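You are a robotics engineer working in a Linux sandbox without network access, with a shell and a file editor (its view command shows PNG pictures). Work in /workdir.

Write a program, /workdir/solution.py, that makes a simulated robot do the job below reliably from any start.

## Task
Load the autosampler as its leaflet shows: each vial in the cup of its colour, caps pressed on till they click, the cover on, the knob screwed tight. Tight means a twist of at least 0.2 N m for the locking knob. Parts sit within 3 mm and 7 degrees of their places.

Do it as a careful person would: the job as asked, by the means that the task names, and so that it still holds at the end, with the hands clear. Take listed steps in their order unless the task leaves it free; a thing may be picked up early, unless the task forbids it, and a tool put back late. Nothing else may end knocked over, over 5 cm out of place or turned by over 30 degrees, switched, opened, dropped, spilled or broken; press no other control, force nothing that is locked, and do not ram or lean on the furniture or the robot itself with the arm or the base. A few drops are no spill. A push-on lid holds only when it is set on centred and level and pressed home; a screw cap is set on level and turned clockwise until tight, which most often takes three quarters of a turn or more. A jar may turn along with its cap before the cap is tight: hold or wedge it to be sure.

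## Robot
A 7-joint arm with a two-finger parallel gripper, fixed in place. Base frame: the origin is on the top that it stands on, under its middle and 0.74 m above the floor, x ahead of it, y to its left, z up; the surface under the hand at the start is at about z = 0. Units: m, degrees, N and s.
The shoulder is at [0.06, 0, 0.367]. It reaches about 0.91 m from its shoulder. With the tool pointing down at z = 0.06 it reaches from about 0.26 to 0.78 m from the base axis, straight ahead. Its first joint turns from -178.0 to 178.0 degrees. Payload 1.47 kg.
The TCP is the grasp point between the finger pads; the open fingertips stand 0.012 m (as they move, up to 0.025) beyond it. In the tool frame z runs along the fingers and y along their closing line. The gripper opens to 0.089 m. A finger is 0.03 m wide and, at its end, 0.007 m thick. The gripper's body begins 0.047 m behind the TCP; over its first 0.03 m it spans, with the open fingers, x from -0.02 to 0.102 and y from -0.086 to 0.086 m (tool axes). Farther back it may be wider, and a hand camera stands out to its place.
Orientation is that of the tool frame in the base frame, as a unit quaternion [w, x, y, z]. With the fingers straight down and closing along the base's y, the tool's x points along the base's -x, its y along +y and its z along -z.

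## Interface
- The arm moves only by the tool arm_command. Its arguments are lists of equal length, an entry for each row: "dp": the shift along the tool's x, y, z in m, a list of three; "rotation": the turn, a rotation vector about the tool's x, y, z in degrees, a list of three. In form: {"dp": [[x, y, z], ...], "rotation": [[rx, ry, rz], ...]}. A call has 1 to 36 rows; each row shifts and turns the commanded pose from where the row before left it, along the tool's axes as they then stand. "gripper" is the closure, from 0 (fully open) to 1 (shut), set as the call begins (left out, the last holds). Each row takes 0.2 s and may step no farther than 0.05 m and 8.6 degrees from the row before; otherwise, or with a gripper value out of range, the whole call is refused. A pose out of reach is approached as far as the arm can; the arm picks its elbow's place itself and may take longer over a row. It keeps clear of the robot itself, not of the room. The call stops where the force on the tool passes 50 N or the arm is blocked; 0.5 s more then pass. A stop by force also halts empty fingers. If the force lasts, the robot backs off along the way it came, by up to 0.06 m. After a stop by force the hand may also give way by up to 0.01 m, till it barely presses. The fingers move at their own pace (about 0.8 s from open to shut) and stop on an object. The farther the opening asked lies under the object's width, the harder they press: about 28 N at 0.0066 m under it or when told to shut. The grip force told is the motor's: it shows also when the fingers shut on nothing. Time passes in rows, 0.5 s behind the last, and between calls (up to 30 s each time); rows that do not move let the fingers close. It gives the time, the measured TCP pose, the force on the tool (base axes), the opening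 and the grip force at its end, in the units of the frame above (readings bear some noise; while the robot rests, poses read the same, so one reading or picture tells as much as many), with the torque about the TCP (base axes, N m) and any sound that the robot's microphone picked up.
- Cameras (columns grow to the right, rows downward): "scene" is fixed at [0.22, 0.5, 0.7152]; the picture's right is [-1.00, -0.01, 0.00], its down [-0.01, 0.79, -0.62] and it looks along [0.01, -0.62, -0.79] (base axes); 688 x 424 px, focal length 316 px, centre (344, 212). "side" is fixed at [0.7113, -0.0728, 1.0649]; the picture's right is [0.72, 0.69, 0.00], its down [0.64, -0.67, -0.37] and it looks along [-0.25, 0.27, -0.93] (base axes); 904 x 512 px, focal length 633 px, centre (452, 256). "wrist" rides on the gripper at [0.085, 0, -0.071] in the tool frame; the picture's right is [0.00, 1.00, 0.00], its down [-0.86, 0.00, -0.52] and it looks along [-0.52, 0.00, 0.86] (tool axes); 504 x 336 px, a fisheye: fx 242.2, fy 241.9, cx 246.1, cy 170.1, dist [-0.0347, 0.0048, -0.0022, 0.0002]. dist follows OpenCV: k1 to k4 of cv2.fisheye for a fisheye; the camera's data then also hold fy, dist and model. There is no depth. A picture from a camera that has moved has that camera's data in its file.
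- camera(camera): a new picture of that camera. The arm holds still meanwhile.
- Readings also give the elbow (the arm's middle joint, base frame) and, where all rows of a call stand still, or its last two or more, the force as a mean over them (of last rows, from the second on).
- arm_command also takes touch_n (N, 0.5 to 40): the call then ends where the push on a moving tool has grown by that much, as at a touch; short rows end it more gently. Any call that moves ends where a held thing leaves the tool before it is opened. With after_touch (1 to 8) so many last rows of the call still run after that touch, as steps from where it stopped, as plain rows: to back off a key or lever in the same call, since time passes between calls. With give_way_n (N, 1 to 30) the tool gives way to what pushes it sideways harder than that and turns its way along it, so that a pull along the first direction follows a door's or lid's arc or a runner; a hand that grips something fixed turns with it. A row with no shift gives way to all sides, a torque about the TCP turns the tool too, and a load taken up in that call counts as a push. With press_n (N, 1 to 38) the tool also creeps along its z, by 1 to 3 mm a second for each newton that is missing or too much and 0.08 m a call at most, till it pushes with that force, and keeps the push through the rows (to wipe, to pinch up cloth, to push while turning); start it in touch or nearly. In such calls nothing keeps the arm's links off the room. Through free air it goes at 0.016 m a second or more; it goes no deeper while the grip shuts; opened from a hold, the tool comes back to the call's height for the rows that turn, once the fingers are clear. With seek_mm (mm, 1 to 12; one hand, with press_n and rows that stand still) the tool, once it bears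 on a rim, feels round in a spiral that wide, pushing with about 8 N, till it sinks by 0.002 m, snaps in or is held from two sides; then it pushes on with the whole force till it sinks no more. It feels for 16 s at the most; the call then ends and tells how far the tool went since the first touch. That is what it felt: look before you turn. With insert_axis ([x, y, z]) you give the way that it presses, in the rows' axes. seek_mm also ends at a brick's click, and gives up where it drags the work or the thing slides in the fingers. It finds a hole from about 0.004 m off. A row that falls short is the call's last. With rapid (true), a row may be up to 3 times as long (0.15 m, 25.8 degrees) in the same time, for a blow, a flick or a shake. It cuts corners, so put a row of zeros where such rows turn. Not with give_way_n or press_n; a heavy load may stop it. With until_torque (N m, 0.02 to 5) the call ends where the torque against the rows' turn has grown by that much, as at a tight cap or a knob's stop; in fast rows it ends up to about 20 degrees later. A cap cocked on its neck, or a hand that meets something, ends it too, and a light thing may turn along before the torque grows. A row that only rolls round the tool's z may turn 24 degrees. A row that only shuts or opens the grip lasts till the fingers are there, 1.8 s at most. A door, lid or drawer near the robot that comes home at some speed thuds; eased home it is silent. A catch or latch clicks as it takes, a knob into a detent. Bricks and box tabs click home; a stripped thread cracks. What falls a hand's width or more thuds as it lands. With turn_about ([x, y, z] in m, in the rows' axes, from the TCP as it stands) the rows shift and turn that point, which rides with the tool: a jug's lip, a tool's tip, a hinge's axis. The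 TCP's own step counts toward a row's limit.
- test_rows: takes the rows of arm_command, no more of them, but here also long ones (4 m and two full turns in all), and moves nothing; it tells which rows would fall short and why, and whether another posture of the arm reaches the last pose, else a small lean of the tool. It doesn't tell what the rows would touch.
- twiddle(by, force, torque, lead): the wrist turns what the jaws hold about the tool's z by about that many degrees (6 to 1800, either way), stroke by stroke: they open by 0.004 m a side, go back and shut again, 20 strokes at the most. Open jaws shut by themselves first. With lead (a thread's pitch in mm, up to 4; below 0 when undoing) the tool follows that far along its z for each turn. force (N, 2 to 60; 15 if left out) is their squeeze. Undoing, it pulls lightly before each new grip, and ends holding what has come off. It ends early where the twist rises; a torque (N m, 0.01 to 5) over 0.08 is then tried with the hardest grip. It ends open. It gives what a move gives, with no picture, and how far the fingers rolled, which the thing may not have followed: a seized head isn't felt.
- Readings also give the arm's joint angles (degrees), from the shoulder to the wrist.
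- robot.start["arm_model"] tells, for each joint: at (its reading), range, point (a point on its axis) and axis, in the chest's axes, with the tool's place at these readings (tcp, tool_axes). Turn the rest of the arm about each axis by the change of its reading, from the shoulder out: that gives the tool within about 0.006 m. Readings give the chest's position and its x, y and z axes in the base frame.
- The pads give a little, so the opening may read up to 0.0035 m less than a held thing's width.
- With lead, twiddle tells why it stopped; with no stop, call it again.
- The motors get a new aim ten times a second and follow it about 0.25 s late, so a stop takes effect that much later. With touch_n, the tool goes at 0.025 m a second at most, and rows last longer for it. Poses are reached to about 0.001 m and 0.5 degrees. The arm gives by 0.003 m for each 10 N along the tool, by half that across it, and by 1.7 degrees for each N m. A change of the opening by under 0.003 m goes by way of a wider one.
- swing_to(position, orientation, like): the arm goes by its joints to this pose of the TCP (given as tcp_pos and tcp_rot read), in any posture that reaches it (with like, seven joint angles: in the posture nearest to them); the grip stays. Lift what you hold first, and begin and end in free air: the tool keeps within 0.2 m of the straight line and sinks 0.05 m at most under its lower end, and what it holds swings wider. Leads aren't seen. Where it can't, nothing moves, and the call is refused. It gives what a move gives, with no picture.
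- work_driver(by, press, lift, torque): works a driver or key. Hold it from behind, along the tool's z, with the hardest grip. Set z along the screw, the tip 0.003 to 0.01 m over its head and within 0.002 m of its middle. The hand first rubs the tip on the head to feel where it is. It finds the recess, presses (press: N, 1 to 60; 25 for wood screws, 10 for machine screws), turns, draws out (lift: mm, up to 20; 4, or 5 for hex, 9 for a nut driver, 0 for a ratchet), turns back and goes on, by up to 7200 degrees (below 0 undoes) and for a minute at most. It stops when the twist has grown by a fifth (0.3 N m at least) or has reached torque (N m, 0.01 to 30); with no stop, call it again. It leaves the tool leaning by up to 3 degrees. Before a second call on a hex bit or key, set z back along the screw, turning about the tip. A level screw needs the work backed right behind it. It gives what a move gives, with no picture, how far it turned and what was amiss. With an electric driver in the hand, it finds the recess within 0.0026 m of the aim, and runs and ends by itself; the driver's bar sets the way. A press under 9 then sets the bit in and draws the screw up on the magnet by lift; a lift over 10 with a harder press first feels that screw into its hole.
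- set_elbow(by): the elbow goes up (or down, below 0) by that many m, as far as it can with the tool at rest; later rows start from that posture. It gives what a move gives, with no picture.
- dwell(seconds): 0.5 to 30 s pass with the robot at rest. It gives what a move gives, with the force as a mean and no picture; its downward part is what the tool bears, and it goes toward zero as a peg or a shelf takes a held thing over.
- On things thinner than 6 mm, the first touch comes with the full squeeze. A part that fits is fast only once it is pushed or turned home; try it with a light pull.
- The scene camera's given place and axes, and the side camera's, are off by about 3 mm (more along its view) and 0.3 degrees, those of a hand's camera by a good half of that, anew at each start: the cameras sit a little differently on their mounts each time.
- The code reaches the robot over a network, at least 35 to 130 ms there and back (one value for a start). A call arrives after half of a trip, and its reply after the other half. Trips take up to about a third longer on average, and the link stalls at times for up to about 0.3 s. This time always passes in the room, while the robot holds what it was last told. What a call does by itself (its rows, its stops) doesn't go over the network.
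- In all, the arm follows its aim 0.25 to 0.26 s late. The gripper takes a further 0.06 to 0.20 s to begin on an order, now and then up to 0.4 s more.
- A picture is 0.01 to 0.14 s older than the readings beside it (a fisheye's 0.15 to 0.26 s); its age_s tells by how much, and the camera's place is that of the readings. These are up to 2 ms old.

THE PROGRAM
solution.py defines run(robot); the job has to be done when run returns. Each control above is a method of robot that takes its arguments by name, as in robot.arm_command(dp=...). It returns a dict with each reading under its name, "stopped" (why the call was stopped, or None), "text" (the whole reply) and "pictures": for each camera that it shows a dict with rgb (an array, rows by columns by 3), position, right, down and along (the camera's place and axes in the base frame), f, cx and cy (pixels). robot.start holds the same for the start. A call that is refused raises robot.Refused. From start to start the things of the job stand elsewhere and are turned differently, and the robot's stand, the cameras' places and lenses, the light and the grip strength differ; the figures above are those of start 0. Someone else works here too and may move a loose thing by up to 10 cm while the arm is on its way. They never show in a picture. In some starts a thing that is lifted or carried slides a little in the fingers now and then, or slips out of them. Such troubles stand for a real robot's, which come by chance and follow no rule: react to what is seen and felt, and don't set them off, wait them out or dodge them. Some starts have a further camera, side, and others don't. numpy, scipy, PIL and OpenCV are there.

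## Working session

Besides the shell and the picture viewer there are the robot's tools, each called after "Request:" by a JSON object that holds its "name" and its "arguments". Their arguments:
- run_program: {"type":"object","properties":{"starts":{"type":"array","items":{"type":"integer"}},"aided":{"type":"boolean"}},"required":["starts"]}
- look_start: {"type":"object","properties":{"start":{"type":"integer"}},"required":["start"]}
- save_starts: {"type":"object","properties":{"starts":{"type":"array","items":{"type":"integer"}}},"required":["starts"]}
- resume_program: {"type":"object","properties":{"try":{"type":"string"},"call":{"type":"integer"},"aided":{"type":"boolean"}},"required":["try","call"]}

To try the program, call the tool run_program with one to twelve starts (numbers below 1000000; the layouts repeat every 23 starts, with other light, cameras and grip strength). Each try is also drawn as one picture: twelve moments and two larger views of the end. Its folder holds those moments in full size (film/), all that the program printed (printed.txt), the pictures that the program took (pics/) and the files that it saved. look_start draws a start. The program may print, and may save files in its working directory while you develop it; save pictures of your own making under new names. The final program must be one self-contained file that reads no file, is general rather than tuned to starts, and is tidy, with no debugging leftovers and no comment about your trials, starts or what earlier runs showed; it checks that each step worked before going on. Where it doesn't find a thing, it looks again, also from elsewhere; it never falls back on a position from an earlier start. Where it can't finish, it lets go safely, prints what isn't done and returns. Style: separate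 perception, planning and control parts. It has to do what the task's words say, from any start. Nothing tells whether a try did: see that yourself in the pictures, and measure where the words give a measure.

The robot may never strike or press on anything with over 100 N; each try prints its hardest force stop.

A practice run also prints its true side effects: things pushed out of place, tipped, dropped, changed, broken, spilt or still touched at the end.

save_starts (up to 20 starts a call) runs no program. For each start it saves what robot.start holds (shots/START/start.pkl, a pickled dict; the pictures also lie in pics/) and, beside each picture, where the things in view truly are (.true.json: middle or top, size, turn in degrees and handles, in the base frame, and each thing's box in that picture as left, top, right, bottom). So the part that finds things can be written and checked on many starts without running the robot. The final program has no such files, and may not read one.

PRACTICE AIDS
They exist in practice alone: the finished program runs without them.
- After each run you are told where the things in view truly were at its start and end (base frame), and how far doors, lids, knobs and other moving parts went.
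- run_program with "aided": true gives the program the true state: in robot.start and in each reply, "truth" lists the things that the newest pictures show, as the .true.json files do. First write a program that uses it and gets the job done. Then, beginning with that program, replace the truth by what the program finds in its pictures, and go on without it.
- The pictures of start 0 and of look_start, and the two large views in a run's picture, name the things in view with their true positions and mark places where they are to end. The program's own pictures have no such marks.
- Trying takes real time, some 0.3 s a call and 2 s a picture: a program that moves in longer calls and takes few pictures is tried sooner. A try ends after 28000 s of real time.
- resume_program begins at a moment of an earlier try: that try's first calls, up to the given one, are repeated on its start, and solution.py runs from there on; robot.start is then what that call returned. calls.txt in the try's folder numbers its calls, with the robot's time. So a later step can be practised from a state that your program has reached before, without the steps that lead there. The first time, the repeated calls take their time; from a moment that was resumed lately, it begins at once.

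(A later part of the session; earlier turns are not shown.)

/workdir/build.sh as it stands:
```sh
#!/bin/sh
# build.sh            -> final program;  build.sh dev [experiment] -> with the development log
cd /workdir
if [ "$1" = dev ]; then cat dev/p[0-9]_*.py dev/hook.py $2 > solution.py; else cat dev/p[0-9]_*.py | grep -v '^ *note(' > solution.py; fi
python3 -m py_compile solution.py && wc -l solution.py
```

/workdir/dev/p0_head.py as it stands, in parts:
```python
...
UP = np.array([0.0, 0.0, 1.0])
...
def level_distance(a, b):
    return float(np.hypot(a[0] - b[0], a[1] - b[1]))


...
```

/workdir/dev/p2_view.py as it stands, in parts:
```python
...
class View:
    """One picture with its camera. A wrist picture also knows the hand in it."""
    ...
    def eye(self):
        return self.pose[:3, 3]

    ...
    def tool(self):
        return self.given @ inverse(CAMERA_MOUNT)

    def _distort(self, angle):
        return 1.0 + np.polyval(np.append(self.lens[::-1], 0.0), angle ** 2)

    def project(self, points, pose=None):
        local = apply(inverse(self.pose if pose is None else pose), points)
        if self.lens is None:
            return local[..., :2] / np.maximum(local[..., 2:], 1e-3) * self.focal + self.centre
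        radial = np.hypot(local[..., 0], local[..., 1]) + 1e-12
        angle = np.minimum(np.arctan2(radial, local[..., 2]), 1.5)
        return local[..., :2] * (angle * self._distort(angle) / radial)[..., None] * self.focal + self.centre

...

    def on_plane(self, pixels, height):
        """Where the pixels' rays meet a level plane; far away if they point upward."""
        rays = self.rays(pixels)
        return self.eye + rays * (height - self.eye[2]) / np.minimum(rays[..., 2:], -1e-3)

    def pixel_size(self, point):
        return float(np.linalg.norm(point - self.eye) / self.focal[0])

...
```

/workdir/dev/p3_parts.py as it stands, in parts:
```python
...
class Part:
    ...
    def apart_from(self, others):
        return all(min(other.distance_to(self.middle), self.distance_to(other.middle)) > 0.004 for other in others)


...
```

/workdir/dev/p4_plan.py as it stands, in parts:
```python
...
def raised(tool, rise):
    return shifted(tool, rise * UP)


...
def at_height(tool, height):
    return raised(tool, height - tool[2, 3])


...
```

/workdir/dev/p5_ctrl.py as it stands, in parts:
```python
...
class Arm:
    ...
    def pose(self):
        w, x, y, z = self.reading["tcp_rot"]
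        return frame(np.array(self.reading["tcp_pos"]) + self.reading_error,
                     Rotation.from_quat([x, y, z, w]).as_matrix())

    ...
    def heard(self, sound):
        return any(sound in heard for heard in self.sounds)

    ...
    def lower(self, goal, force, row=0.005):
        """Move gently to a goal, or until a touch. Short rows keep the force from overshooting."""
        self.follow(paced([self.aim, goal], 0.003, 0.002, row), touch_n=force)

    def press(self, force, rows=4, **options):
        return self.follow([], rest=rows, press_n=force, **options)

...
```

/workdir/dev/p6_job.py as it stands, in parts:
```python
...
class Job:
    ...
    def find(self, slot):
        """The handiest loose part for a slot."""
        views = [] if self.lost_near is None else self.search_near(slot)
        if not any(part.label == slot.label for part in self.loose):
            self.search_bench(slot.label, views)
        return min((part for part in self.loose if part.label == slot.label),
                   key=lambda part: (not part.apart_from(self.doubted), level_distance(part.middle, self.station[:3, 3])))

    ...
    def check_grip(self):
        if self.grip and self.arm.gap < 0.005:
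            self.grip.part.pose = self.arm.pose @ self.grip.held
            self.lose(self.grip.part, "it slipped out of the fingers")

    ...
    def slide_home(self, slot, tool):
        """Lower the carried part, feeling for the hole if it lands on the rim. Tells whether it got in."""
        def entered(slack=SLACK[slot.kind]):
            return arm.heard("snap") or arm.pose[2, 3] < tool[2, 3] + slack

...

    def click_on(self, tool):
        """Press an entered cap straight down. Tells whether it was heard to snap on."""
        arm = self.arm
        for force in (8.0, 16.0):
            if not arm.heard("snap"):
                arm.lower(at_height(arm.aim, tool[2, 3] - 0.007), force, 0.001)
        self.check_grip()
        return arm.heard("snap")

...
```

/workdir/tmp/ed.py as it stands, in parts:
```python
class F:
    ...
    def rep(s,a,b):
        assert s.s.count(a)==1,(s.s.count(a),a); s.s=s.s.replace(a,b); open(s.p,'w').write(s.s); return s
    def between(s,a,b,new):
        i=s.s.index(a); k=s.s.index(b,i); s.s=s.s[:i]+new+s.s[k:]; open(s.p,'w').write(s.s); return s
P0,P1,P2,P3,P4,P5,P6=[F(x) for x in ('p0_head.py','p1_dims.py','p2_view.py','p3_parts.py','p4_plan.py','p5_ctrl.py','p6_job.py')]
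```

```bash
cd /workdir && cat tmp/ed.py; awk 'length>120 {print FILENAME": "FNR": "length}' solution.py; python3 - <<'E'
import ast,re
src=open('solution.py').read(); t=ast.parse(src)
names=set()
for n in ast.walk(t):
    if isinstance(n,(ast.FunctionDef,ast.ClassDef)): names.add(n.name)
for n in t.body:
    if isinstance(n,ast.Assign):
        for x in ast.walk(n.targets[0]):
            if isinstance(x,ast.Name): names.add(x.id)
    if isinstance(n,(ast.Import,ast.ImportFrom)):
        for a in n.names: names.add(a.asname or a.name)
for n in sorted(names):
    c=len(re.findall(r'\b'+n+r'\b',src))
    if c<2: print('unused',n)
# unused locals / params
for f in ast.walk(t):
    if isinstance(f,ast.FunctionDef):
        st={x.id for x in ast.walk(f) if isinstance(x,ast.Name) and isinstance(x.ctx,ast.Store)}|{a.arg for a in f.args.args}
        ld={x.id for x in ast.walk(f) if isinstance(x,ast.Name) and isinstance(x.ctx,ast.Load)}
        u=st-ld-{'_','self'}
        if u: print(f.name,u)
E
grep -n '#' solution.py | grep -v '====' | cut -c1-170
```

```text
class F:
    def __init__(s,p): s.p='/workdir/dev/'+p; s.s=open(s.p).read()
    def rep(s,a,b):
        assert s.s.count(a)==1,(s.s.count(a),a); s.s=s.s.replace(a,b); open(s.p,'w').write(s.s); return s
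    def between(s,a,b,new):
        i=s.s.index(a); k=s.s.index(b,i); s.s=s.s[:i]+new+s.s[k:]; open(s.p,'w').write(s.s); return s
P0,P1,P2,P3,P4,P5,P6=[F(x) for x in ('p0_head.py','p1_dims.py','p2_view.py','p3_parts.py','p4_plan.py','p5_ctrl.py','p6_job.py')]
solution.py: 1678: 122
unused on_plane
unused run
20:# Geometry
114:# Dimensions
147:# The station's frame lies on the bench under the spindle: x runs along the
148:# tray, y toward the leaflet, and the index pin stands on the -y side.
164:CENTRE_MARK = 0.0042  # radius of the septum in a cap's top and of the hole in the knob's foot
204:# Heights over the bench of each part's foot: where it meets its counterpart, and when it is home.
209:# Where each part is gripped: its width there, and the fingertips' height over its foot.
213:# The hubs of the carousel and the cover are held steadily only across these directions.
216:# The hand, in the tool frame.
246:# Perception: pictures and outline fitting
618:# Perception: finding the parts
987:# Planning
994:RELEASE = 0.010  # how much wider than a part the fingers open to leave it
997:RIGHTING_TILT = 52.0  # from here the hand can pitch a part by a right angle before its camera meets the floor
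1393:# Control
1513:# The job
1516:# Looks at the spindle as (distance, roll, tilt), and spots to look at in the station's frame.
1520:# Searches for a lost part: looks as (roll, tilt) round its place, then (spots, roll, least match) over the bench.
1524:SAG = 0.025  # room left under the heavy carousel, in case it slides down in the fingers
1525:# How far above home the hand may stop with a part that has entered, as it may have slid a little in the fingers.
1561:    # ---- What is where
1587:    # ---- Getting about and looking
1680:    # ---- Picking up and setting down
1773:            if part.kind == "cover":  # the flats of its hub do not show, so they are sought by trial
1777:    # ---- Fitting
1847:        # The cap snapped on as the push eased, and has brought its vial up a little.
1889:    # ---- The whole
```

```bash
cd /workdir && grep -n camera runs/032_start300/calls.txt | awk '{print NR": "$0}' | tail -24; ls runs/032_start300/pics | tail -5; cat tmp/pic.py
```

```text
96: 360:360 795.8 s camera
97: 365:365 803.9 s camera
98: 367:367 810.0 s camera
99: 372:372 819.2 s camera
100: 375:375 825.7 s camera
101: 380:380 834.1 s camera
102: 384:384 842.5 s camera
103: 387:387 847.9 s camera
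104: 389:389 852.1 s camera
105: 392:392 860.0 s camera
106: 397:397 868.4 s camera
107: 400:400 875.6 s camera
108: 402:402 879.9 s camera
109: 404:404 884.2 s camera
110: 407:407 891.9 s camera
111: 411:411 898.5 s camera
112: 413:413 904.7 s camera
113: 418:418 913.9 s camera
114: 421:421 920.0 s camera
115: 426:426 927.9 s camera
116: 433:433 946.2 s camera
117: 438:438 954.1 s camera
118: 440:440 960.6 s camera
119: 450:450 1124.5 s camera
487_wrist.png
489_wrist.json
489_wrist.png
501_wrist.json
501_wrist.png
# pic.py out scale cols RUN:n[,n..][:x,y,z,half] ...   (picture numbers as in log.txt)
exec(open('/workdir/dev/devutil.py').read())
ims=[];labs=[]; sc=float(sys.argv[1]); cols=int(sys.argv[2])
for a in sys.argv[3:]:
    p=a.split(':'); d='runs/'+p[0]
    f=[x for x in sorted(glob.glob(d+'/pics/*wrist.png')) if not x.endswith('000_wrist.png')]
    n=len(open(d+'/views.jsonl').readlines()); f=f[-n:]
    for k in p[1].split(','):
        im=cv2.imread(f[int(k)-1])
        if len(p)>2: x0,y0,x1,y1=map(int,p[2].split(',')); im=im[y0:y1,x0:x1]
        im=cv2.resize(im,None,fx=sc,fy=sc,interpolation=cv2.INTER_CUBIC); cv2.putText(im,p[0][4:].replace('start','s')+':'+k,(2,12),0,0.45,(0,255,255),1); ims.append(im)
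while len(ims)%cols: ims.append(ims[0]*0)
cv2.imwrite('tmp/m1.png',np.vstack([np.hstack(ims[k:k+cols]) for k in range(0,len(ims),cols)]))
```

```bash
cd /workdir && python3 - <<'E'
import cv2,glob,numpy as np
f=[x for x in sorted(glob.glob('runs/032_start300/pics/*wrist.png'))]
print(len(f)); f=f[-22:-6]
ims=[]
for x in f:
    im=cv2.resize(cv2.imread(x),None,fx=0.75,fy=0.75); cv2.putText(im,x[-13:-10],(2,12),0,0.45,(0,255,255),1); ims.append(im)
cv2.imwrite('tmp/m1.png',np.vstack([np.hstack(ims[k:k+4]) for k in range(0,16,4)]))
E
```

```text
120
```

View /workdir/tmp/m1.png

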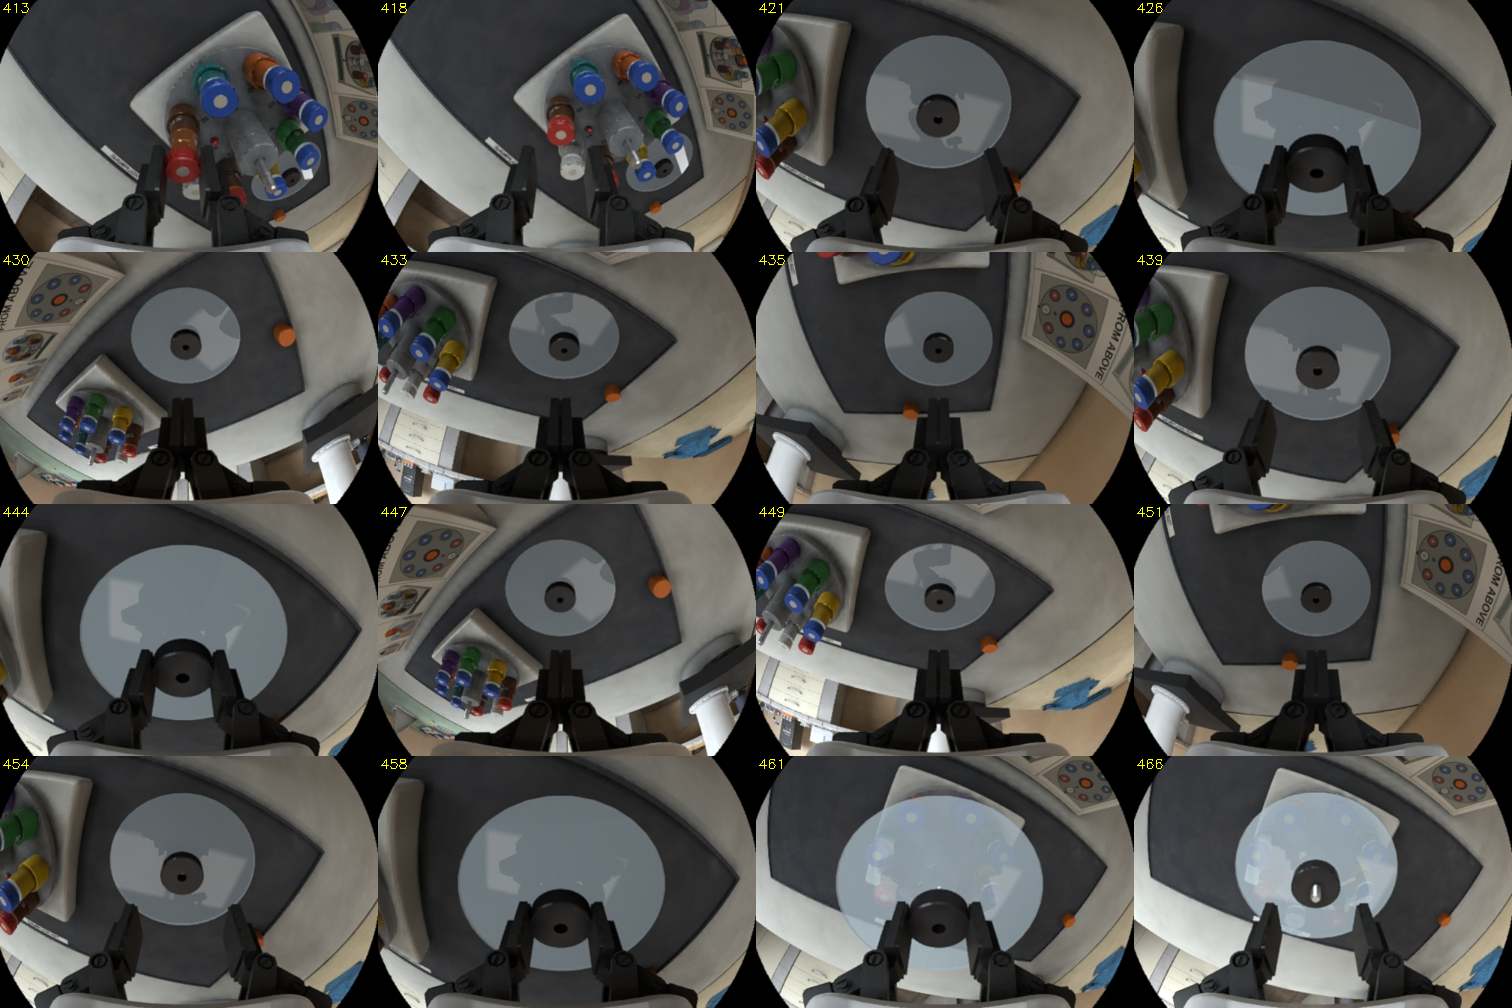

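```bash
cd /workdir && grep -n on_plane -r dev/*.py tmp/*.py | cut -c1-80 | head; python3 - <<'E'
exec(open('tmp/ed.py').read())
P2.between('    def on_plane(self','    def pixel_size','')
P6.rep('''# How far above home the hand may stop with a part that has entered, as it may have slid a little in the fingers.
SLACK = {"carousel": 0.006, "vial": 0.006, "cap": 0.0028, "cover": 0.006, "knob": 0.009}
''','''# How far above home the hand may stop with a part that has entered: under a light push, and under a firm one.
# A part may have slid a little in the fingers, and the knob stands on its thread.
SLACK = {"carousel": (0.0028, 0.006), "vial": (0.0028, 0.006), "cap": (0.0028, 0.0028),
         "cover": (0.0028, 0.006), "knob": (0.009, 0.009)}
''')
P6.between('        def entered(slack=SLACK','    def click_on','''        def entered(slack):
            return arm.heard("snap") or arm.pose[2, 3] < tool[2, 3] + slack

        arm, (light, firm) = self.arm, SLACK[slot.kind]
        row = 0.001 if slot.kind == "cap" else 0.0025
        arm.lower(raised(tool, -0.003), 3.0, row)
        if not entered(light):
            arm.lower(at_height(between(arm.aim, tool, 0.5), tool[2, 3] - 0.003), 6.0, row)
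        if not entered(firm):
            arm.press(8.0, rows=3, seek_mm=4.0, insert_axis=(arm.aim[:3, :3].T @ -UP).tolist())
        self.check_grip()
        return entered(firm)

''')
P6.rep('''        """The handiest loose part for a slot."""
        views =''','''        """The loose part for a slot that is nearest to the drive; one that has led to trouble comes last."""
        def rank(part):
            return not part.apart_from(self.doubted), level_distance(part.middle, self.station[:3, 3])

        views =''')
P6.between('        return min((part for part in self.loose if part.label == slot.label),','\n    # ---- Picking','        return min((part for part in self.loose if part.label == slot.label), key=rank)\n')
E
grep -n 'rays(' dev/p*.py; sh build.sh; cat tmp/d1_032.txt
```

```text
dev/p2_view.py:103:    def on_plane(self, pixels, height):
tmp/i4.py:19:    views=[V[k-1] for k in pics]; near=views[0].on_plane(np.array([
tmp/i6.py:14:spot=V[60].on_plane(np.array([284.,136.]),0.018)
tmp/i6.py:18:test(j,V,(78,79),V[78].on_plane(np.array([89.,196.]),0.012),near)
tmp/j3.py:11:        views=[V[k-1] for k in pics]; near=views[1].on_plane(views[
dev/p2_view.py:92:    def rays(self, pixels):
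1922 solution.py
1 t 34 35 st 0.69 [-0.7  0.7] -0.3 err 1.6 cy -0.0 n 16 min 0.60 miss [] bad []
0 t 47 48 st 0.66 [0.9 0.2] 0.2 err 1.5 cy 0.0 n 16 min 0.38 miss [] bad []
```

```bash
cd /workdir && python3 - <<'E'
exec(open('tmp/ed.py').read())
P2.between('    def rays(self','    def pixel_size','')
open('dev/devutil.py','a').write('''

def _rays(self, pixels):
    flat = (np.asarray(pixels, float) - self.centre) / self.focal
    radial = np.linalg.norm(flat, axis=-1, keepdims=True) + 1e-12
    if self.lens is None:
        angle = np.arctan(radial)
    else:
        angle = radial
        for _ in range(5):
            angle = radial / self._distort(angle)
    return np.concatenate([flat / radial * np.sin(angle), np.cos(angle)], -1) @ self.pose[:3, :3].T
def _on_plane(self, pixels, height):
    rays = self.rays(pixels)
    return self.eye + rays * (height - self.eye[2]) / np.minimum(rays[..., 2:], -1e-3)
View.rays, View.on_plane = _rays, _on_plane
''')
P2.rep('''        return local[..., :2] * (angle * self._distort(angle) / radial)[..., None] * self.focal + self.centre''','''        return local[..., :2] * (angle * self._distort(angle) / radial)[..., None] * self.focal + self.centre''')
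E
cat dev/devutil.py | head -40; sed -n 68,100p dev/p2_view.py; sh build.sh dev
```

```text
import sys,json,glob,pickle,time,os,subprocess
sys.path.insert(0,'/workdir/tmp')
from mont import mont
for _f in sorted(glob.glob('/workdir/dev/p[0-9]_*.py')): exec(compile(open(_f).read(),_f,'exec'))
np.set_printoptions(precision=4,suppress=True,linewidth=170)
def loadpic(path):
    d=json.load(open(path[:-4]+'.json')); d['rgb']=cv2.imread(path)[...,::-1].copy(); return d
def draw(view,items,scale=2,crop=None):
    im=cv2.resize(np.clip(view.rgb,0,255).astype(np.uint8)[...,::-1],None,fx=scale,fy=scale,interpolation=cv2.INTER_CUBIC)
    for it in items:
        s,p=it[:2]
        pts,_,_=outline(s,p,view,held=len(it)>2 and it[2] is True)
        if len(pts)==0: continue
        uv=(view.project(apply(p,pts))+0.5)*scale-0.5
        for u in uv: cv2.circle(im,(int(u[0]*16),int(u[1]*16)),12,(255,0,255),-1,cv2.LINE_AA,4)
        if len(it)>2 and isinstance(it[2],str): cv2.putText(im,it[2],(int(uv[:,0].max()),int(uv[:,1].min())),0,0.45,(0,255,255),1)
    if crop is not None:
        c=((view.project(np.array(crop[0]))+0.5)*scale).astype(int); h=crop[1]
        im=cv2.copyMakeBorder(im,h,h,h,h,0)[max(c[1],0):max(c[1],0)+2*h,max(c[0],0):max(c[0],0)+2*h]
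        if im.shape[:2]!=(2*h,2*h): im=np.zeros((2*h,2*h,3),np.uint8)
    return im
from tr import truth
def true_station(i):
    cov=[x for x in truth(i%23) if x['name']=='carousel cover'][0]
    return frame(cov['centre'][:2]+[0],turn(z=cov['yaw']))@frame([-0.195,-0.025,0])
def load_run(d):
    meta=[json.loads(l) for l in open(d+'/views.jsonl')]
    p=d+'/pics' if os.path.isdir(d+'/pics') else d
    f=sorted(glob.glob(p+'/*wrist.png'))
    if f and f[0].endswith('000_wrist.png'): f=f[1:]
    V=[View(loadpic(x),m['gap'],np.array(m['mount'])) for x,m in zip(f,meta)]
    return V
def start_views(i):
    return [View(loadpic(x),0.089 if 'wrist' in x else None) for x in sorted(glob.glob(f'/workdir/data/s{i}/000_*.png'))]


def _rays(self, pixels):
    flat = (np.asarray(pixels, float) - self.centre) / self.focal
    radial = np.linalg.norm(flat, axis=-1, keepdims=True) + 1e-12
    if self.lens is None:
    @property
    def eye(self):
        return self.pose[:3, 3]

    @property
    def tool(self):
        return self.given @ inverse(CAMERA_MOUNT)

    def _distort(self, angle):
        return 1.0 + np.polyval(np.append(self.lens[::-1], 0.0), angle ** 2)

    def project(self, points, pose=None):
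        local = apply(inverse(self.pose if pose is None else pose), points)
        if self.lens is None:
            return local[..., :2] / np.maximum(local[..., 2:], 1e-3) * self.focal + self.centre
        radial = np.hypot(local[..., 0], local[..., 1]) + 1e-12
        angle = np.minimum(np.arctan2(radial, local[..., 2]), 1.5)
        return local[..., :2] * (angle * self._distort(angle) / radial)[..., None] * self.focal + self.centre

    def project_shifted(self, points, shifts):
        """Pixels of the points for each of some small shifts."""
        probes = self.project(points + 0.001 * np.eye(4, 3, -1)[:, None])
        return probes[0] + np.tensordot(shifts / 0.001, probes[1:] - probes[0], 1)

    def pixel_size(self, point):
        return float(np.linalg.norm(point - self.eye) / self.focal[0])

    def in_frame(self, pixels):
        rows, columns = self.rgb.shape[:2]
        inside = ((pixels > 3) & (pixels < (columns - 4, rows - 4))).all(-1)
        if self.lens is not None:
            inside &= np.linalg.norm(pixels - (columns / 2, rows / 2), axis=-1) < 0.475 * columns
        return inside
1956 solution.py
```

Request:
{"name": "run_program", "arguments": {"starts": [303,304,305,306,307,308,309,310,311,312,313,314]}}

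```text
start 303: the program ran to its end; ended at 951 s after 366 calls; force stops 0; side effects: none; picture: runs/033_start303/film.png
truly, at the start (base frame, m): vial carousel middle [0.705, -0.35, 0.039], turned 180.0 degrees; blank vial middle [0.554, -0.027, 0.026], turned 45.0 degrees; standard vial middle [0.645, -0.067, 0.026], turned 177.0 degrees; autosampler vial middle [0.516, -0.15, 0.032], turned -44.0 degrees; autosampler vial middle [0.82, -0.27, 0.032], turned 67.0 degrees; autosampler vial middle [0.549, -0.206, 0.032], turned -147.0 degrees; autosampler vial middle [0.776, -0.182, 0.032], turned -97.0 degrees; autosampler vial middle [0.602, -0.166, 0.032], turned -132.0 degrees; standard vial middle [0.703, -0.038, 0.026], turned -44.0 degrees; carousel cover middle [0.305, -0.35, 0.015], turned 180.0 degrees; snap cap middle [0.106, -0.357, 0.006], turned -80.0 degrees; snap cap middle [0.642, -0.184, 0.012], turned 91.0 degrees; snap cap middle [0.188, -0.403, 0.012], turned 46.0 degrees; snap cap middle [0.431, -0.048, 0.006], turned -85.0 degrees; snap cap middle [0.375, -0.083, 0.006], turned 175.0 degrees; snap cap middle [0.377, -0.028, 0.006], turned -147.0 degrees
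truly, at the end (base frame, m): vial carousel middle [0.5, -0.326, 0.081], turned -180.0 degrees; blank vial middle [0.5, -0.266, 0.082], turned 8.0 degrees; standard vial middle [0.458, -0.283, 0.082], turned 162.0 degrees; autosampler vial middle [0.441, -0.326, 0.082], turned -67.0 degrees; autosampler vial middle [0.458, -0.368, 0.082], turned 6.0 degrees; autosampler vial middle [0.5, -0.386, 0.082], turned 171.0 degrees; autosampler vial middle [0.543, -0.368, 0.082], turned -120.0 degrees; autosampler vial middle [0.56, -0.326, 0.082], turned -147.0 degrees; standard vial middle [0.542, -0.283, 0.082], turned -48.0 degrees; carousel cover middle [0.501, -0.325, 0.123], turned 180.0 degrees; snap cap middle [0.5, -0.266, 0.106], turned -27.0 degrees; snap cap middle [0.458, -0.283, 0.106], turned 83.0 degrees; snap cap middle [0.543, -0.368, 0.106], turned 69.0 degrees; snap cap middle [0.458, -0.368, 0.106], turned -122.0 degrees; snap cap middle [0.441, -0.326, 0.106], turned 153.0 degrees; snap cap middle [0.5, -0.386, 0.106], turned 176.0 degrees
The autosampler is loaded.

start 304: the program ran to its end; ended at 889 s after 358 calls; force stops 0; side effects: none; picture: runs/033_start304/film.png
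truly, at the start (base frame, m): vial carousel middle [0.229, 0.405, 0.039], turned 80.0 degrees; blank vial middle [0.505, 0.219, 0.032], turned 170.0 degrees; standard vial middle [0.384, 0.207, 0.032], turned -10.0 degrees; autosampler vial middle [0.26, 0.266, 0.032], turned -129.0 degrees; autosampler vial middle [0.34, 0.129, 0.026], turned 145.0 degrees; autosampler vial middle [0.274, 0.217, 0.032], turned -171.0 degrees; autosampler vial middle [0.308, 0.279, 0.032], turned -15.0 degrees; autosampler vial middle [0.375, 0.052, 0.026], turned 157.0 degrees; standard vial middle [0.412, 0.263, 0.032], turned 21.0 degrees; carousel cover middle [0.645, 0.4, 0.015], turned 0.0 degrees; snap cap middle [0.503, 0.108, 0.006], turned 98.0 degrees; snap cap middle [0.727, 0.065, 0.006], turned 84.0 degrees; snap cap middle [0.457, 0.223, 0.012], turned 156.0 degrees; snap cap middle [0.549, 0.129, 0.006], turned -14.0 degrees; snap cap middle [0.807, 0.123, 0.006], turned 59.0 degrees; snap cap middle [0.392, 0.114, 0.006], turned -128.0 degrees
truly, at the end (base frame, m): vial carousel middle [0.45, 0.375, 0.081], turned 0.0 degrees; blank vial middle [0.45, 0.315, 0.082], turned 176.0 degrees; standard vial middle [0.408, 0.332, 0.082], turned -9.0 degrees; autosampler vial middle [0.51, 0.374, 0.082], turned -145.0 degrees; autosampler vial middle [0.493, 0.416, 0.082], turned 161.0 degrees; autosampler vial middle [0.45, 0.435, 0.082], turned -163.0 degrees; autosampler vial middle [0.408, 0.417, 0.082], turned -52.0 degrees; autosampler vial middle [0.39, 0.375, 0.082], turned -165.0 degrees; standard vial middle [0.492, 0.333, 0.082], turned 117.0 degrees; carousel cover middle [0.45, 0.376, 0.123], turned 0.0 degrees; snap cap middle [0.45, 0.315, 0.106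], turned 120.0 degrees; snap cap middle [0.408, 0.332, 0.106], turned 100.0 degrees; snap cap middle [0.51, 0.374, 0.106], turned 162.0 degrees; snap cap middle [0.45, 0.435, 0.106], turned 24.0 degrees; snap cap middle [0.39, 0.375, 0.106], turned 105.0 degrees; snap cap middle [0.408, 0.417, 0.106], turned -99.0 degrees
The autosampler is loaded.

start 305: the program ran to its end; ended at 919 s after 364 calls; force stops 0; side effects: none; picture: runs/033_start305/film.png
truly, at the start (base frame, m): vial carousel middle [0.746, 0.18, 0.039], turned -135.0 degrees; blank vial middle [0.438, 0.272, 0.026], turned -93.0 degrees; standard vial middle [0.527, 0.336, 0.011], turned -144.0 degrees; autosampler vial middle [0.548, 0.189, 0.032], turned 141.0 degrees; autosampler vial middle [0.411, 0.011, 0.032], turned 150.0 degrees; autosampler vial middle [0.45, 0.326, 0.026], turned -132.0 degrees; autosampler vial middle [0.525, 0.425, 0.026], turned 97.0 degrees; autosampler vial middle [0.829, 0.261, 0.032], turned 55.0 degrees; standard vial middle [0.656, 0.291, 0.032], turned -123.0 degrees; carousel cover middle [0.463, -0.103, 0.015], turned -135.0 degrees; snap cap middle [0.38, -0.207, 0.012], turned 106.0 degrees; snap cap middle [0.344, 0.073, 0.012], turned -59.0 degrees; snap cap middle [0.401, 0.24, 0.006], turned -161.0 degrees; snap cap middle [0.343, -0.151, 0.012], turned -30.0 degrees; snap cap middle [0.419, 0.2, 0.006], turned 37.0 degrees; snap cap middle [0.419, 0.112, 0.012], turned 45.0 degrees
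truly, at the end (base frame, m): vial carousel middle [0.584, 0.053, 0.081], turned -133.0 degrees; blank vial middle [0.54, 0.094, 0.082], turned -121.0 degrees; standard vial middle [0.582, 0.113, 0.082], turned 94.0 degrees; autosampler vial middle [0.542, 0.009, 0.082], turned 111.0 degrees; autosampler vial middle [0.586, -0.007, 0.082], turned 121.0 degrees; autosampler vial middle [0.628, 0.012, 0.082], turned -168.0 degrees; autosampler vial middle [0.644, 0.055, 0.082], turned 46.0 degrees; autosampler vial middle [0.625, 0.097, 0.082], turned 42.0 degrees; standard vial middle [0.524, 0.051, 0.082], turned -152.0 degrees; carousel cover middle [0.584, 0.053, 0.123], turned -135.0 degrees; snap cap middle [0.54, 0.094, 0.106], turned 101.0 degrees; snap cap middle [0.524, 0.051, 0.106], turned -19.0 degrees; snap cap middle [0.628, 0.012, 0.106], turned 164.0 degrees; snap cap middle [0.644, 0.055, 0.106], turned 4.0 degrees; snap cap middle [0.586, -0.007, 0.106], turned 83.0 degrees; snap cap middle [0.542, 0.009, 0.106], turned 39.0 degrees
The autosampler is loaded.

start 306: the program ran to its end; ended at 880 s after 351 calls; force stops 0; side effects: none; picture: runs/033_start306/film.png
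truly, at the start (base frame, m): vial carousel middle [0.705, -0.25, 0.039], turned 180.0 degrees; blank vial middle [0.702, -0.047, 0.032], turned 48.0 degrees; standard vial middle [0.667, 0.037, 0.026], turned 133.0 degrees; autosampler vial middle [0.711, 0.081, 0.026], turned 85.0 degrees; autosampler vial middle [0.387, -0.056, 0.032], turned 117.0 degrees; autosampler vial middle [0.424, 0.04, 0.026], turned 125.0 degrees; autosampler vial middle [0.567, -0.085, 0.032], turned 11.0 degrees; autosampler vial middle [0.771, 0.057, 0.026], turned 85.0 degrees; standard vial middle [0.75, -0.05, 0.032], turned -70.0 degrees; carousel cover middle [0.305, -0.25, 0.015], turned 180.0 degrees; snap cap middle [0.52, -0.077, 0.012], turned -61.0 degrees; snap cap middle [0.099, -0.251, 0.006], turned -136.0 degrees; snap cap middle [0.329, 0.098, 0.006], turned 113.0 degrees; snap cap middle [0.186, -0.271, 0.012], turned -52.0 degrees; snap cap middle [0.458, -0.1, 0.012], turned -124.0 degrees; snap cap middle [0.54, 0.052, 0.006], turned 59.0 degrees
truly, at the end (base frame, m): vial carousel middle [0.5, -0.225, 0.081], turned -178.0 degrees; blank vial middle [0.499, -0.165, 0.082], turned 28.0 degrees; standard vial middle [0.541, -0.182, 0.082], turned 121.0 degrees; autosampler vial middle [0.44, -0.227, 0.082], turned 48.0 degrees; autosampler vial middle [0.459, -0.269, 0.082], turned 51.0 degrees; autosampler vial middle [0.502, -0.286, 0.082], turned 83.0 degrees; autosampler vial middle [0.544, -0.266, 0.082], turned -11.0 degrees; autosampler vial middle [0.561, -0.223, 0.082], turned 57.0 degrees; standard vial middle [0.456, -0.184, 0.082], turned -84.0 degrees; carousel cover middle [0.501, -0.224, 0.123], turned 180.0 degrees; snap cap middle [0.499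, -0.165, 0.106], turned -75.0 degrees; snap cap middle [0.541, -0.182, 0.106], turned -80.0 degrees; snap cap middle [0.561, -0.223, 0.106], turned 71.0 degrees; snap cap middle [0.544, -0.266, 0.106], turned 9.0 degrees; snap cap middle [0.44, -0.227, 0.106], turned 125.0 degrees; snap cap middle [0.502, -0.286, 0.106], turned 15.0 degrees
The autosampler is loaded.

start 307: the program ran to its end; ended at 940 s after 362 calls; force stops 0; side effects: none; picture: runs/033_start307/film.png
truly, at the start (base frame, m): vial carousel middle [0.746, 0.18, 0.039], turned -135.0 degrees; blank vial middle [0.802, 0.301, 0.032], turned -105.0 degrees; standard vial middle [0.655, 0.248, 0.032], turned 166.0 degrees; autosampler vial middle [0.633, 0.292, 0.032], turned -30.0 degrees; autosampler vial middle [0.615, 0.345, 0.032], turned 108.0 degrees; autosampler vial middle [0.287, 0.148, 0.026], turned 115.0 degrees; autosampler vial middle [0.336, 0.189, 0.026], turned -129.0 degrees; autosampler vial middle [0.555, 0.245, 0.032], turned 139.0 degrees; standard vial middle [0.481, 0.206, 0.032], turned -105.0 degrees; carousel cover middle [0.463, -0.103, 0.015], turned -135.0 degrees; snap cap middle [0.216, 0.136, 0.006], turned -12.0 degrees; snap cap middle [0.476, 0.358, 0.006], turned -110.0 degrees; snap cap middle [0.303, -0.104, 0.012], turned -9.0 degrees; snap cap middle [0.456, 0.168, 0.012], turned 63.0 degrees; snap cap middle [0.388, 0.22, 0.006], turned -87.0 degrees; snap cap middle [0.316, 0.089, 0.006], turned 113.0 degrees
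truly, at the end (base frame, m): vial carousel middle [0.584, 0.053, 0.081], turned -133.0 degrees; blank vial middle [0.54, 0.094, 0.082], turned -125.0 degrees; standard vial middle [0.582, 0.113, 0.082], turned -162.0 degrees; autosampler vial middle [0.543, 0.01, 0.082], turned -52.0 degrees; autosampler vial middle [0.586, -0.006, 0.082], turned 49.0 degrees; autosampler vial middle [0.627, 0.012, 0.082], turned 86.0 degrees; autosampler vial middle [0.644, 0.056, 0.082], turned -174.0 degrees; autosampler vial middle [0.624, 0.097, 0.082], turned 118.0 degrees; standard vial middle [0.524, 0.052, 0.082], turned -133.0 degrees; carousel cover middle [0.584, 0.054, 0.123], turned -135.0 degrees; snap cap middle [0.54, 0.094, 0.106], turned -24.0 degrees; snap cap middle [0.524, 0.052, 0.106], turned -98.0 degrees; snap cap middle [0.644, 0.056, 0.106], turned 16.0 degrees; snap cap middle [0.543, 0.01, 0.106], turned -48.0 degrees; snap cap middle [0.586, -0.006, 0.106], turned -123.0 degrees; snap cap middle [0.627, 0.012, 0.106], turned 163.0 degrees
blue cap at cup 6: it has slid in the fingers
The autosampler is loaded.

start 308: the program ran to its end; ended at 970 s after 382 calls; force stops 0; side effects: none; picture: runs/033_start308/film.png
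truly, at the start (base frame, m): vial carousel middle [0.4, 0.655, 0.039], turned -90.0 degrees; blank vial middle [0.235, 0.482, 0.032], turned 164.0 degrees; standard vial middle [0.277, 0.687, 0.032], turned -90.0 degrees; autosampler vial middle [0.376, 0.77, 0.032], turned 164.0 degrees; autosampler vial middle [0.133, 0.522, 0.026], turned 180.0 degrees; autosampler vial middle [0.109, 0.381, 0.026], turned -114.0 degrees; autosampler vial middle [0.062, 0.629, 0.026], turned -25.0 degrees; autosampler vial middle [0.258, 0.409, 0.032], turned -72.0 degrees; standard vial middle [0.29, 0.612, 0.032], turned -102.0 degrees; carousel cover middle [0.4, 0.255, 0.015], turned -90.0 degrees; snap cap middle [0.408, 0.139, 0.012], turned -88.0 degrees; snap cap middle [0.196, 0.401, 0.012], turned 114.0 degrees; snap cap middle [0.481, 0.039, 0.006], turned 118.0 degrees; snap cap middle [0.108, 0.302, 0.006], turned 144.0 degrees; snap cap middle [0.262, 0.209, 0.012], turned 158.0 degrees; snap cap middle [0.199, 0.169, 0.012], turned 132.0 degrees
truly, at the end (base frame, m): vial carousel middle [0.375, 0.451, 0.081], turned -89.0 degrees; blank vial middle [0.315, 0.45, 0.082], turned 159.0 degrees; standard vial middle [0.332, 0.493, 0.082], turned -60.0 degrees; autosampler vial middle [0.376, 0.391, 0.082], turned 150.0 degrees; autosampler vial middle [0.418, 0.409, 0.082], turned 105.0 degrees; autosampler vial middle [0.435, 0.452, 0.082], turned -143.0 degrees; autosampler vial middle [0.416, 0.494, 0.082], turned -54.0 degrees; autosampler vial middle [0.374, 0.511, 0.082], turned -10.0 degrees; standard vial middle [0.333, 0.408, 0.082], turned -100.0 degrees; carousel cover middle [0.375, 0.451, 0.123], turned -90.0 degrees; snap cap middle [0.315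, 0.45, 0.106], turned -40.0 degrees; snap cap middle [0.333, 0.408, 0.106], turned 115.0 degrees; snap cap middle [0.374, 0.511, 0.106], turned 171.0 degrees; snap cap middle [0.435, 0.452, 0.106], turned 115.0 degrees; snap cap middle [0.418, 0.409, 0.106], turned 160.0 degrees; snap cap middle [0.416, 0.494, 0.106], turned -176.0 degrees
The autosampler is loaded.

start 309: the program ran to its end; ended at 938 s after 374 calls; force stops 0; side effects: none; picture: runs/033_start309/film.png
truly, at the start (base frame, m): vial carousel middle [0.245, 0.4, 0.039], turned 0.0 degrees; blank vial middle [0.129, 0.374, 0.032], turned 114.0 degrees; standard vial middle [0.367, 0.214, 0.032], turned 91.0 degrees; autosampler vial middle [0.32, 0.286, 0.032], turned -125.0 degrees; autosampler vial middle [0.47, 0.264, 0.032], turned -1.0 degrees; autosampler vial middle [0.282, 0.215, 0.032], turned -114.0 degrees; autosampler vial middle [0.428, 0.231, 0.032], turned -46.0 degrees; autosampler vial middle [0.338, 0.098, 0.026], turned -30.0 degrees; standard vial middle [0.214, 0.195, 0.032], turned -143.0 degrees; carousel cover middle [0.645, 0.4, 0.015], turned 0.0 degrees; snap cap middle [0.64, 0.291, 0.012], turned 150.0 degrees; snap cap middle [0.597, 0.066, 0.006], turned -3.0 degrees; snap cap middle [0.492, 0.222, 0.012], turned 24.0 degrees; snap cap middle [0.611, 0.148, 0.006], turned 179.0 degrees; snap cap middle [0.755, 0.263, 0.012], turned -96.0 degrees; snap cap middle [0.437, 0.131, 0.006], turned 114.0 degrees
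truly, at the end (base frame, m): vial carousel middle [0.45, 0.375, 0.081], turned 0.0 degrees; blank vial middle [0.451, 0.315, 0.082], turned 69.0 degrees; standard vial middle [0.494, 0.333, 0.082], turned 62.0 degrees; autosampler vial middle [0.511, 0.376, 0.082], turned -131.0 degrees; autosampler vial middle [0.493, 0.418, 0.082], turned 126.0 degrees; autosampler vial middle [0.45, 0.435, 0.082], turned -106.0 degrees; autosampler vial middle [0.407, 0.417, 0.082], turned -69.0 degrees; autosampler vial middle [0.39, 0.374, 0.082], turned -8.0 degrees; standard vial middle [0.409, 0.332, 0.082], turned -173.0 degrees; carousel cover middle [0.45, 0.375, 0.123], turned 0.0 degrees; snap cap middle [0.451, 0.315, 0.106], turned 118.0 degrees; snap cap middle [0.409, 0.332, 0.106], turned 4.0 degrees; snap cap middle [0.511, 0.376, 0.106], turned 131.0 degrees; snap cap middle [0.407, 0.417, 0.106], turned 164.0 degrees; snap cap middle [0.39, 0.374, 0.106], turned -74.0 degrees; snap cap middle [0.45, 0.435, 0.106], turned 145.0 degrees
blue cap at cup 3: the fingers did not close on it
The autosampler is loaded.

start 310: the program ran to its end; ended at 968 s after 381 calls; force stops 0; side effects: none; picture: runs/033_start310/film.png
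truly, at the start (base frame, m): vial carousel middle [0.746, 0.18, 0.039], turned -135.0 degrees; blank vial middle [0.513, 0.211, 0.032], turned 68.0 degrees; standard vial middle [0.594, 0.266, 0.032], turned -29.0 degrees; autosampler vial middle [0.635, 0.246, 0.032], turned 102.0 degrees; autosampler vial middle [0.538, 0.379, 0.026], turned -46.0 degrees; autosampler vial middle [0.558, 0.436, 0.026], turned 71.0 degrees; autosampler vial middle [0.455, 0.329, 0.026], turned 179.0 degrees; autosampler vial middle [0.547, 0.23, 0.032], turned -134.0 degrees; standard vial middle [0.443, 0.248, 0.026], turned 169.0 degrees; carousel cover middle [0.463, -0.103, 0.015], turned -135.0 degrees; snap cap middle [0.494, 0.151, 0.012], turned 119.0 degrees; snap cap middle [0.385, 0.111, 0.012], turned -39.0 degrees; snap cap middle [0.433, 0.076, 0.012], turned 120.0 degrees; snap cap middle [0.337, 0.147, 0.006], turned 104.0 degrees; snap cap middle [0.535, 0.177, 0.012], turned -133.0 degrees; snap cap middle [0.233, -0.228, 0.006], turned 180.0 degrees
truly, at the end (base frame, m): vial carousel middle [0.584, 0.053, 0.081], turned -135.0 degrees; blank vial middle [0.541, 0.096, 0.082], turned 53.0 degrees; standard vial middle [0.524, 0.053, 0.082], turned -39.0 degrees; autosampler vial middle [0.542, 0.011, 0.082], turned 86.0 degrees; autosampler vial middle [0.584, -0.007, 0.082], turned -122.0 degrees; autosampler vial middle [0.626, 0.011, 0.082], turned 34.0 degrees; autosampler vial middle [0.643, 0.053, 0.082], turned 134.0 degrees; autosampler vial middle [0.626, 0.096, 0.082], turned -148.0 degrees; standard vial middle [0.583, 0.113, 0.082], turned -168.0 degrees; carousel cover middle [0.584, 0.053, 0.123], turned -135.0 degrees; snap cap middle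 [0.541, 0.096, 0.106], turned 37.0 degrees; snap cap middle [0.524, 0.053, 0.106], turned -40.0 degrees; snap cap middle [0.584, -0.007, 0.106], turned 172.0 degrees; snap cap middle [0.643, 0.053, 0.106], turned 67.0 degrees; snap cap middle [0.542, 0.011, 0.106], turned -103.0 degrees; snap cap middle [0.626, 0.096, 0.106], turned -120.0 degrees
red cap at cup 2: it slipped out of the fingers
blue cap at cup 5: it slipped out of the fingers
The autosampler is loaded.

start 311: the program ran to its end; ended at 912 s after 357 calls; force stops 0; side effects: none; picture: runs/033_start311/film.png
truly, at the start (base frame, m): vial carousel middle [0.693, 0.136, 0.039], turned 49.0 degrees; blank vial middle [0.457, 0.092, 0.032], turned 47.0 degrees; standard vial middle [0.382, 0.287, 0.026], turned -69.0 degrees; autosampler vial middle [0.313, 0.191, 0.026], turned -20.0 degrees; autosampler vial middle [0.55, 0.116, 0.032], turned -20.0 degrees; autosampler vial middle [0.438, 0.13, 0.032], turned -22.0 degrees; autosampler vial middle [0.576, 0.245, 0.032], turned -58.0 degrees; autosampler vial middle [0.371, 0.2, 0.026], turned -64.0 degrees; standard vial middle [0.554, 0.394, 0.026], turned -21.0 degrees; carousel cover middle [0.392, -0.173, 0.015], turned -135.0 degrees; snap cap middle [0.321, -0.287, 0.012], turned -10.0 degrees; snap cap middle [0.388, 0.093, 0.012], turned 115.0 degrees; snap cap middle [0.363, 0.055, 0.012], turned -68.0 degrees; snap cap middle [0.267, -0.018, 0.012], turned 148.0 degrees; snap cap middle [0.325, -0.379, 0.006], turned 28.0 degrees; snap cap middle [0.273, 0.133, 0.006], turned -117.0 degrees
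truly, at the end (base frame, m): vial carousel middle [0.513, -0.018, 0.081], turned -134.0 degrees; blank vial middle [0.47, 0.024, 0.082], turned 87.0 degrees; standard vial middle [0.453, -0.018, 0.082], turned -113.0 degrees; autosampler vial middle [0.472, -0.062, 0.082], turned -50.0 degrees; autosampler vial middle [0.514, -0.078, 0.082], turned -63.0 degrees; autosampler vial middle [0.557, -0.06, 0.082], turned -51.0 degrees; autosampler vial middle [0.573, -0.017, 0.082], turned -87.0 degrees; autosampler vial middle [0.555, 0.025, 0.082], turned -86.0 degrees; standard vial middle [0.512, 0.042, 0.082], turned -5.0 degrees; carousel cover middle [0.512, -0.017, 0.123], turned -135.0 degrees; snap cap middle [0.47, 0.024, 0.106], turned 127.0 degrees; snap cap middle [0.453, -0.018, 0.106], turned 64.0 degrees; snap cap middle [0.472, -0.062, 0.106], turned -67.0 degrees; snap cap middle [0.514, -0.078, 0.106], turned 148.0 degrees; snap cap middle [0.555, 0.025, 0.106], turned 88.0 degrees; snap cap middle [0.557, -0.06, 0.106], turned -153.0 degrees
The autosampler is loaded.

start 312: the program ran to its end; ended at 958 s after 376 calls; force stops 0; side effects: none; picture: runs/033_start312/film.png
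truly, at the start (base frame, m): vial carousel middle [0.746, 0.251, 0.039], turned -135.0 degrees; blank vial middle [0.42, 0.47, 0.026], turned -169.0 degrees; standard vial middle [0.494, 0.25, 0.032], turned 130.0 degrees; autosampler vial middle [0.783, 0.37, 0.032], turned 178.0 degrees; autosampler vial middle [0.448, 0.199, 0.032], turned 6.0 degrees; autosampler vial middle [0.379, 0.158, 0.032], turned -137.0 degrees; autosampler vial middle [0.438, 0.365, 0.026], turned 10.0 degrees; autosampler vial middle [0.732, 0.389, 0.032], turned 138.0 degrees; standard vial middle [0.536, 0.464, 0.026], turned -73.0 degrees; carousel cover middle [0.463, -0.032, 0.015], turned -135.0 degrees; snap cap middle [0.263, 0.038, 0.012], turned -120.0 degrees; snap cap middle [0.556, 0.27, 0.012], turned -18.0 degrees; snap cap middle [0.514, 0.292, 0.012], turned 83.0 degrees; snap cap middle [0.279, -0.154, 0.006], turned 81.0 degrees; snap cap middle [0.183, 0.218, 0.006], turned 132.0 degrees; snap cap middle [0.255, 0.236, 0.006], turned -99.0 degrees
truly, at the end (base frame, m): vial carousel middle [0.584, 0.123, 0.081], turned -135.0 degrees; blank vial middle [0.542, 0.166, 0.082], turned 147.0 degrees; standard vial middle [0.524, 0.123, 0.082], turned 123.0 degrees; autosampler vial middle [0.542, 0.08, 0.082], turned 170.0 degrees; autosampler vial middle [0.584, 0.063, 0.082], turned 5.0 degrees; autosampler vial middle [0.626, 0.081, 0.082], turned -160.0 degrees; autosampler vial middle [0.644, 0.124, 0.082], turned -12.0 degrees; autosampler vial middle [0.626, 0.166, 0.082], turned 132.0 degrees; standard vial middle [0.583, 0.183, 0.082], turned -63.0 degrees; carousel cover middle [0.583, 0.124, 0.123], turned -135.0 degrees; snap cap middle [0.542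, 0.166, 0.106], turned -105.0 degrees; snap cap middle [0.524, 0.123, 0.106], turned 36.0 degrees; snap cap middle [0.542, 0.08, 0.106], turned 114.0 degrees; snap cap middle [0.626, 0.166, 0.106], turned 97.0 degrees; snap cap middle [0.644, 0.124, 0.106], turned 156.0 degrees; snap cap middle [0.626, 0.081, 0.106], turned -136.0 degrees
The autosampler is loaded.

start 313: the program ran to its end; ended at 943 s after 375 calls; force stops 0; side effects: none; picture: runs/033_start313/film.png
truly, at the start (base frame, m): vial carousel middle [0.264, 0.349, 0.039], turned -84.0 degrees; blank vial middle [0.134, 0.329, 0.032], turned -114.0 degrees; standard vial middle [0.357, 0.152, 0.032], turned 136.0 degrees; autosampler vial middle [0.266, 0.011, 0.026], turned 43.0 degrees; autosampler vial middle [0.449, 0.111, 0.026], turned 84.0 degrees; autosampler vial middle [0.361, 0.018, 0.026], turned -17.0 degrees; autosampler vial middle [0.461, 0.067, 0.026], turned 127.0 degrees; autosampler vial middle [0.596, 0.09, 0.026], turned -73.0 degrees; standard vial middle [0.493, 0.142, 0.032], turned -70.0 degrees; carousel cover middle [0.645, 0.35, 0.015], turned 0.0 degrees; snap cap middle [0.661, 0.21, 0.012], turned 36.0 degrees; snap cap middle [0.783, 0.386, 0.012], turned -76.0 degrees; snap cap middle [0.536, 0.182, 0.012], turned 40.0 degrees; snap cap middle [0.586, 0.157, 0.012], turned 69.0 degrees; snap cap middle [0.417, 0.17, 0.012], turned -180.0 degrees; snap cap middle [0.783, 0.196, 0.012], turned -139.0 degrees
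truly, at the end (base frame, m): vial carousel middle [0.451, 0.325, 0.081], turned 0.0 degrees; blank vial middle [0.45, 0.265, 0.082], turned -153.0 degrees; standard vial middle [0.408, 0.283, 0.082], turned 135.0 degrees; autosampler vial middle [0.51, 0.325, 0.082], turned 81.0 degrees; autosampler vial middle [0.493, 0.368, 0.082], turned 55.0 degrees; autosampler vial middle [0.451, 0.385, 0.082], turned 36.0 degrees; autosampler vial middle [0.409, 0.367, 0.082], turned -165.0 degrees; autosampler vial middle [0.391, 0.324, 0.082], turned -35.0 degrees; standard vial middle [0.493, 0.283, 0.082], turned -70.0 degrees; carousel cover middle [0.45, 0.325, 0.123], turned 0.0 degrees; snap cap middle [0.45, 0.265, 0.106], turned 50.0 degrees; snap cap middle [0.408, 0.283, 0.106], turned -30.0 degrees; snap cap middle [0.493, 0.368, 0.106], turned 52.0 degrees; snap cap middle [0.451, 0.385, 0.106], turned 122.0 degrees; snap cap middle [0.51, 0.325, 0.106], turned -165.0 degrees; snap cap middle [0.409, 0.367, 0.106], turned -117.0 degrees
The autosampler is loaded.

start 314: the program ran to its end; ended at 935 s after 368 calls; force stops 0; side effects: none; picture: runs/033_start314/film.png
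truly, at the start (base frame, m): vial carousel middle [0.705, -0.25, 0.039], turned 180.0 degrees; blank vial middle [0.577, -0.113, 0.032], turned -167.0 degrees; standard vial middle [0.609, -0.052, 0.032], turned 176.0 degrees; autosampler vial middle [0.517, -0.093, 0.032], turned 141.0 degrees; autosampler vial middle [0.6, 0.018, 0.026], turned 125.0 degrees; autosampler vial middle [0.429, -0.082, 0.032], turned -34.0 degrees; autosampler vial middle [0.779, -0.066, 0.032], turned 89.0 degrees; autosampler vial middle [0.719, 0.011, 0.026], turned -132.0 degrees; standard vial middle [0.812, -0.222, 0.032], turned 17.0 degrees; carousel cover middle [0.305, -0.25, 0.015], turned 180.0 degrees; snap cap middle [0.368, 0.086, 0.006], turned -75.0 degrees; snap cap middle [0.107, -0.157, 0.006], turned 79.0 degrees; snap cap middle [0.679, -0.065, 0.012], turned -60.0 degrees; snap cap middle [0.264, -0.136, 0.012], turned -105.0 degrees; snap cap middle [0.308, 0.031, 0.006], turned 153.0 degrees; snap cap middle [0.05, -0.187, 0.006], turned 20.0 degrees
truly, at the end (base frame, m): vial carousel middle [0.5, -0.225, 0.081], turned -178.0 degrees; blank vial middle [0.498, -0.165, 0.082], turned -113.0 degrees; standard vial middle [0.457, -0.184, 0.082], turned 162.0 degrees; autosampler vial middle [0.441, -0.227, 0.082], turned 90.0 degrees; autosampler vial middle [0.46, -0.268, 0.082], turned 133.0 degrees; autosampler vial middle [0.503, -0.285, 0.082], turned -55.0 degrees; autosampler vial middle [0.544, -0.266, 0.082], turned 68.0 degrees; autosampler vial middle [0.561, -0.223, 0.082], turned -153.0 degrees; standard vial middle [0.541, -0.181, 0.082], turned 42.0 degrees; carousel cover middle [0.501, -0.224, 0.123], turned 180.0 degrees; snap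 cap middle [0.498, -0.165, 0.106], turned -110.0 degrees; snap cap middle [0.541, -0.181, 0.106], turned 141.0 degrees; snap cap middle [0.46, -0.268, 0.106], turned -88.0 degrees; snap cap middle [0.503, -0.285, 0.106], turned -104.0 degrees; snap cap middle [0.544, -0.266, 0.106], turned 131.0 degrees; snap cap middle [0.561, -0.223, 0.106], turned 98.0 degrees
cover: it is not where it was
The autosampler is loaded.
```

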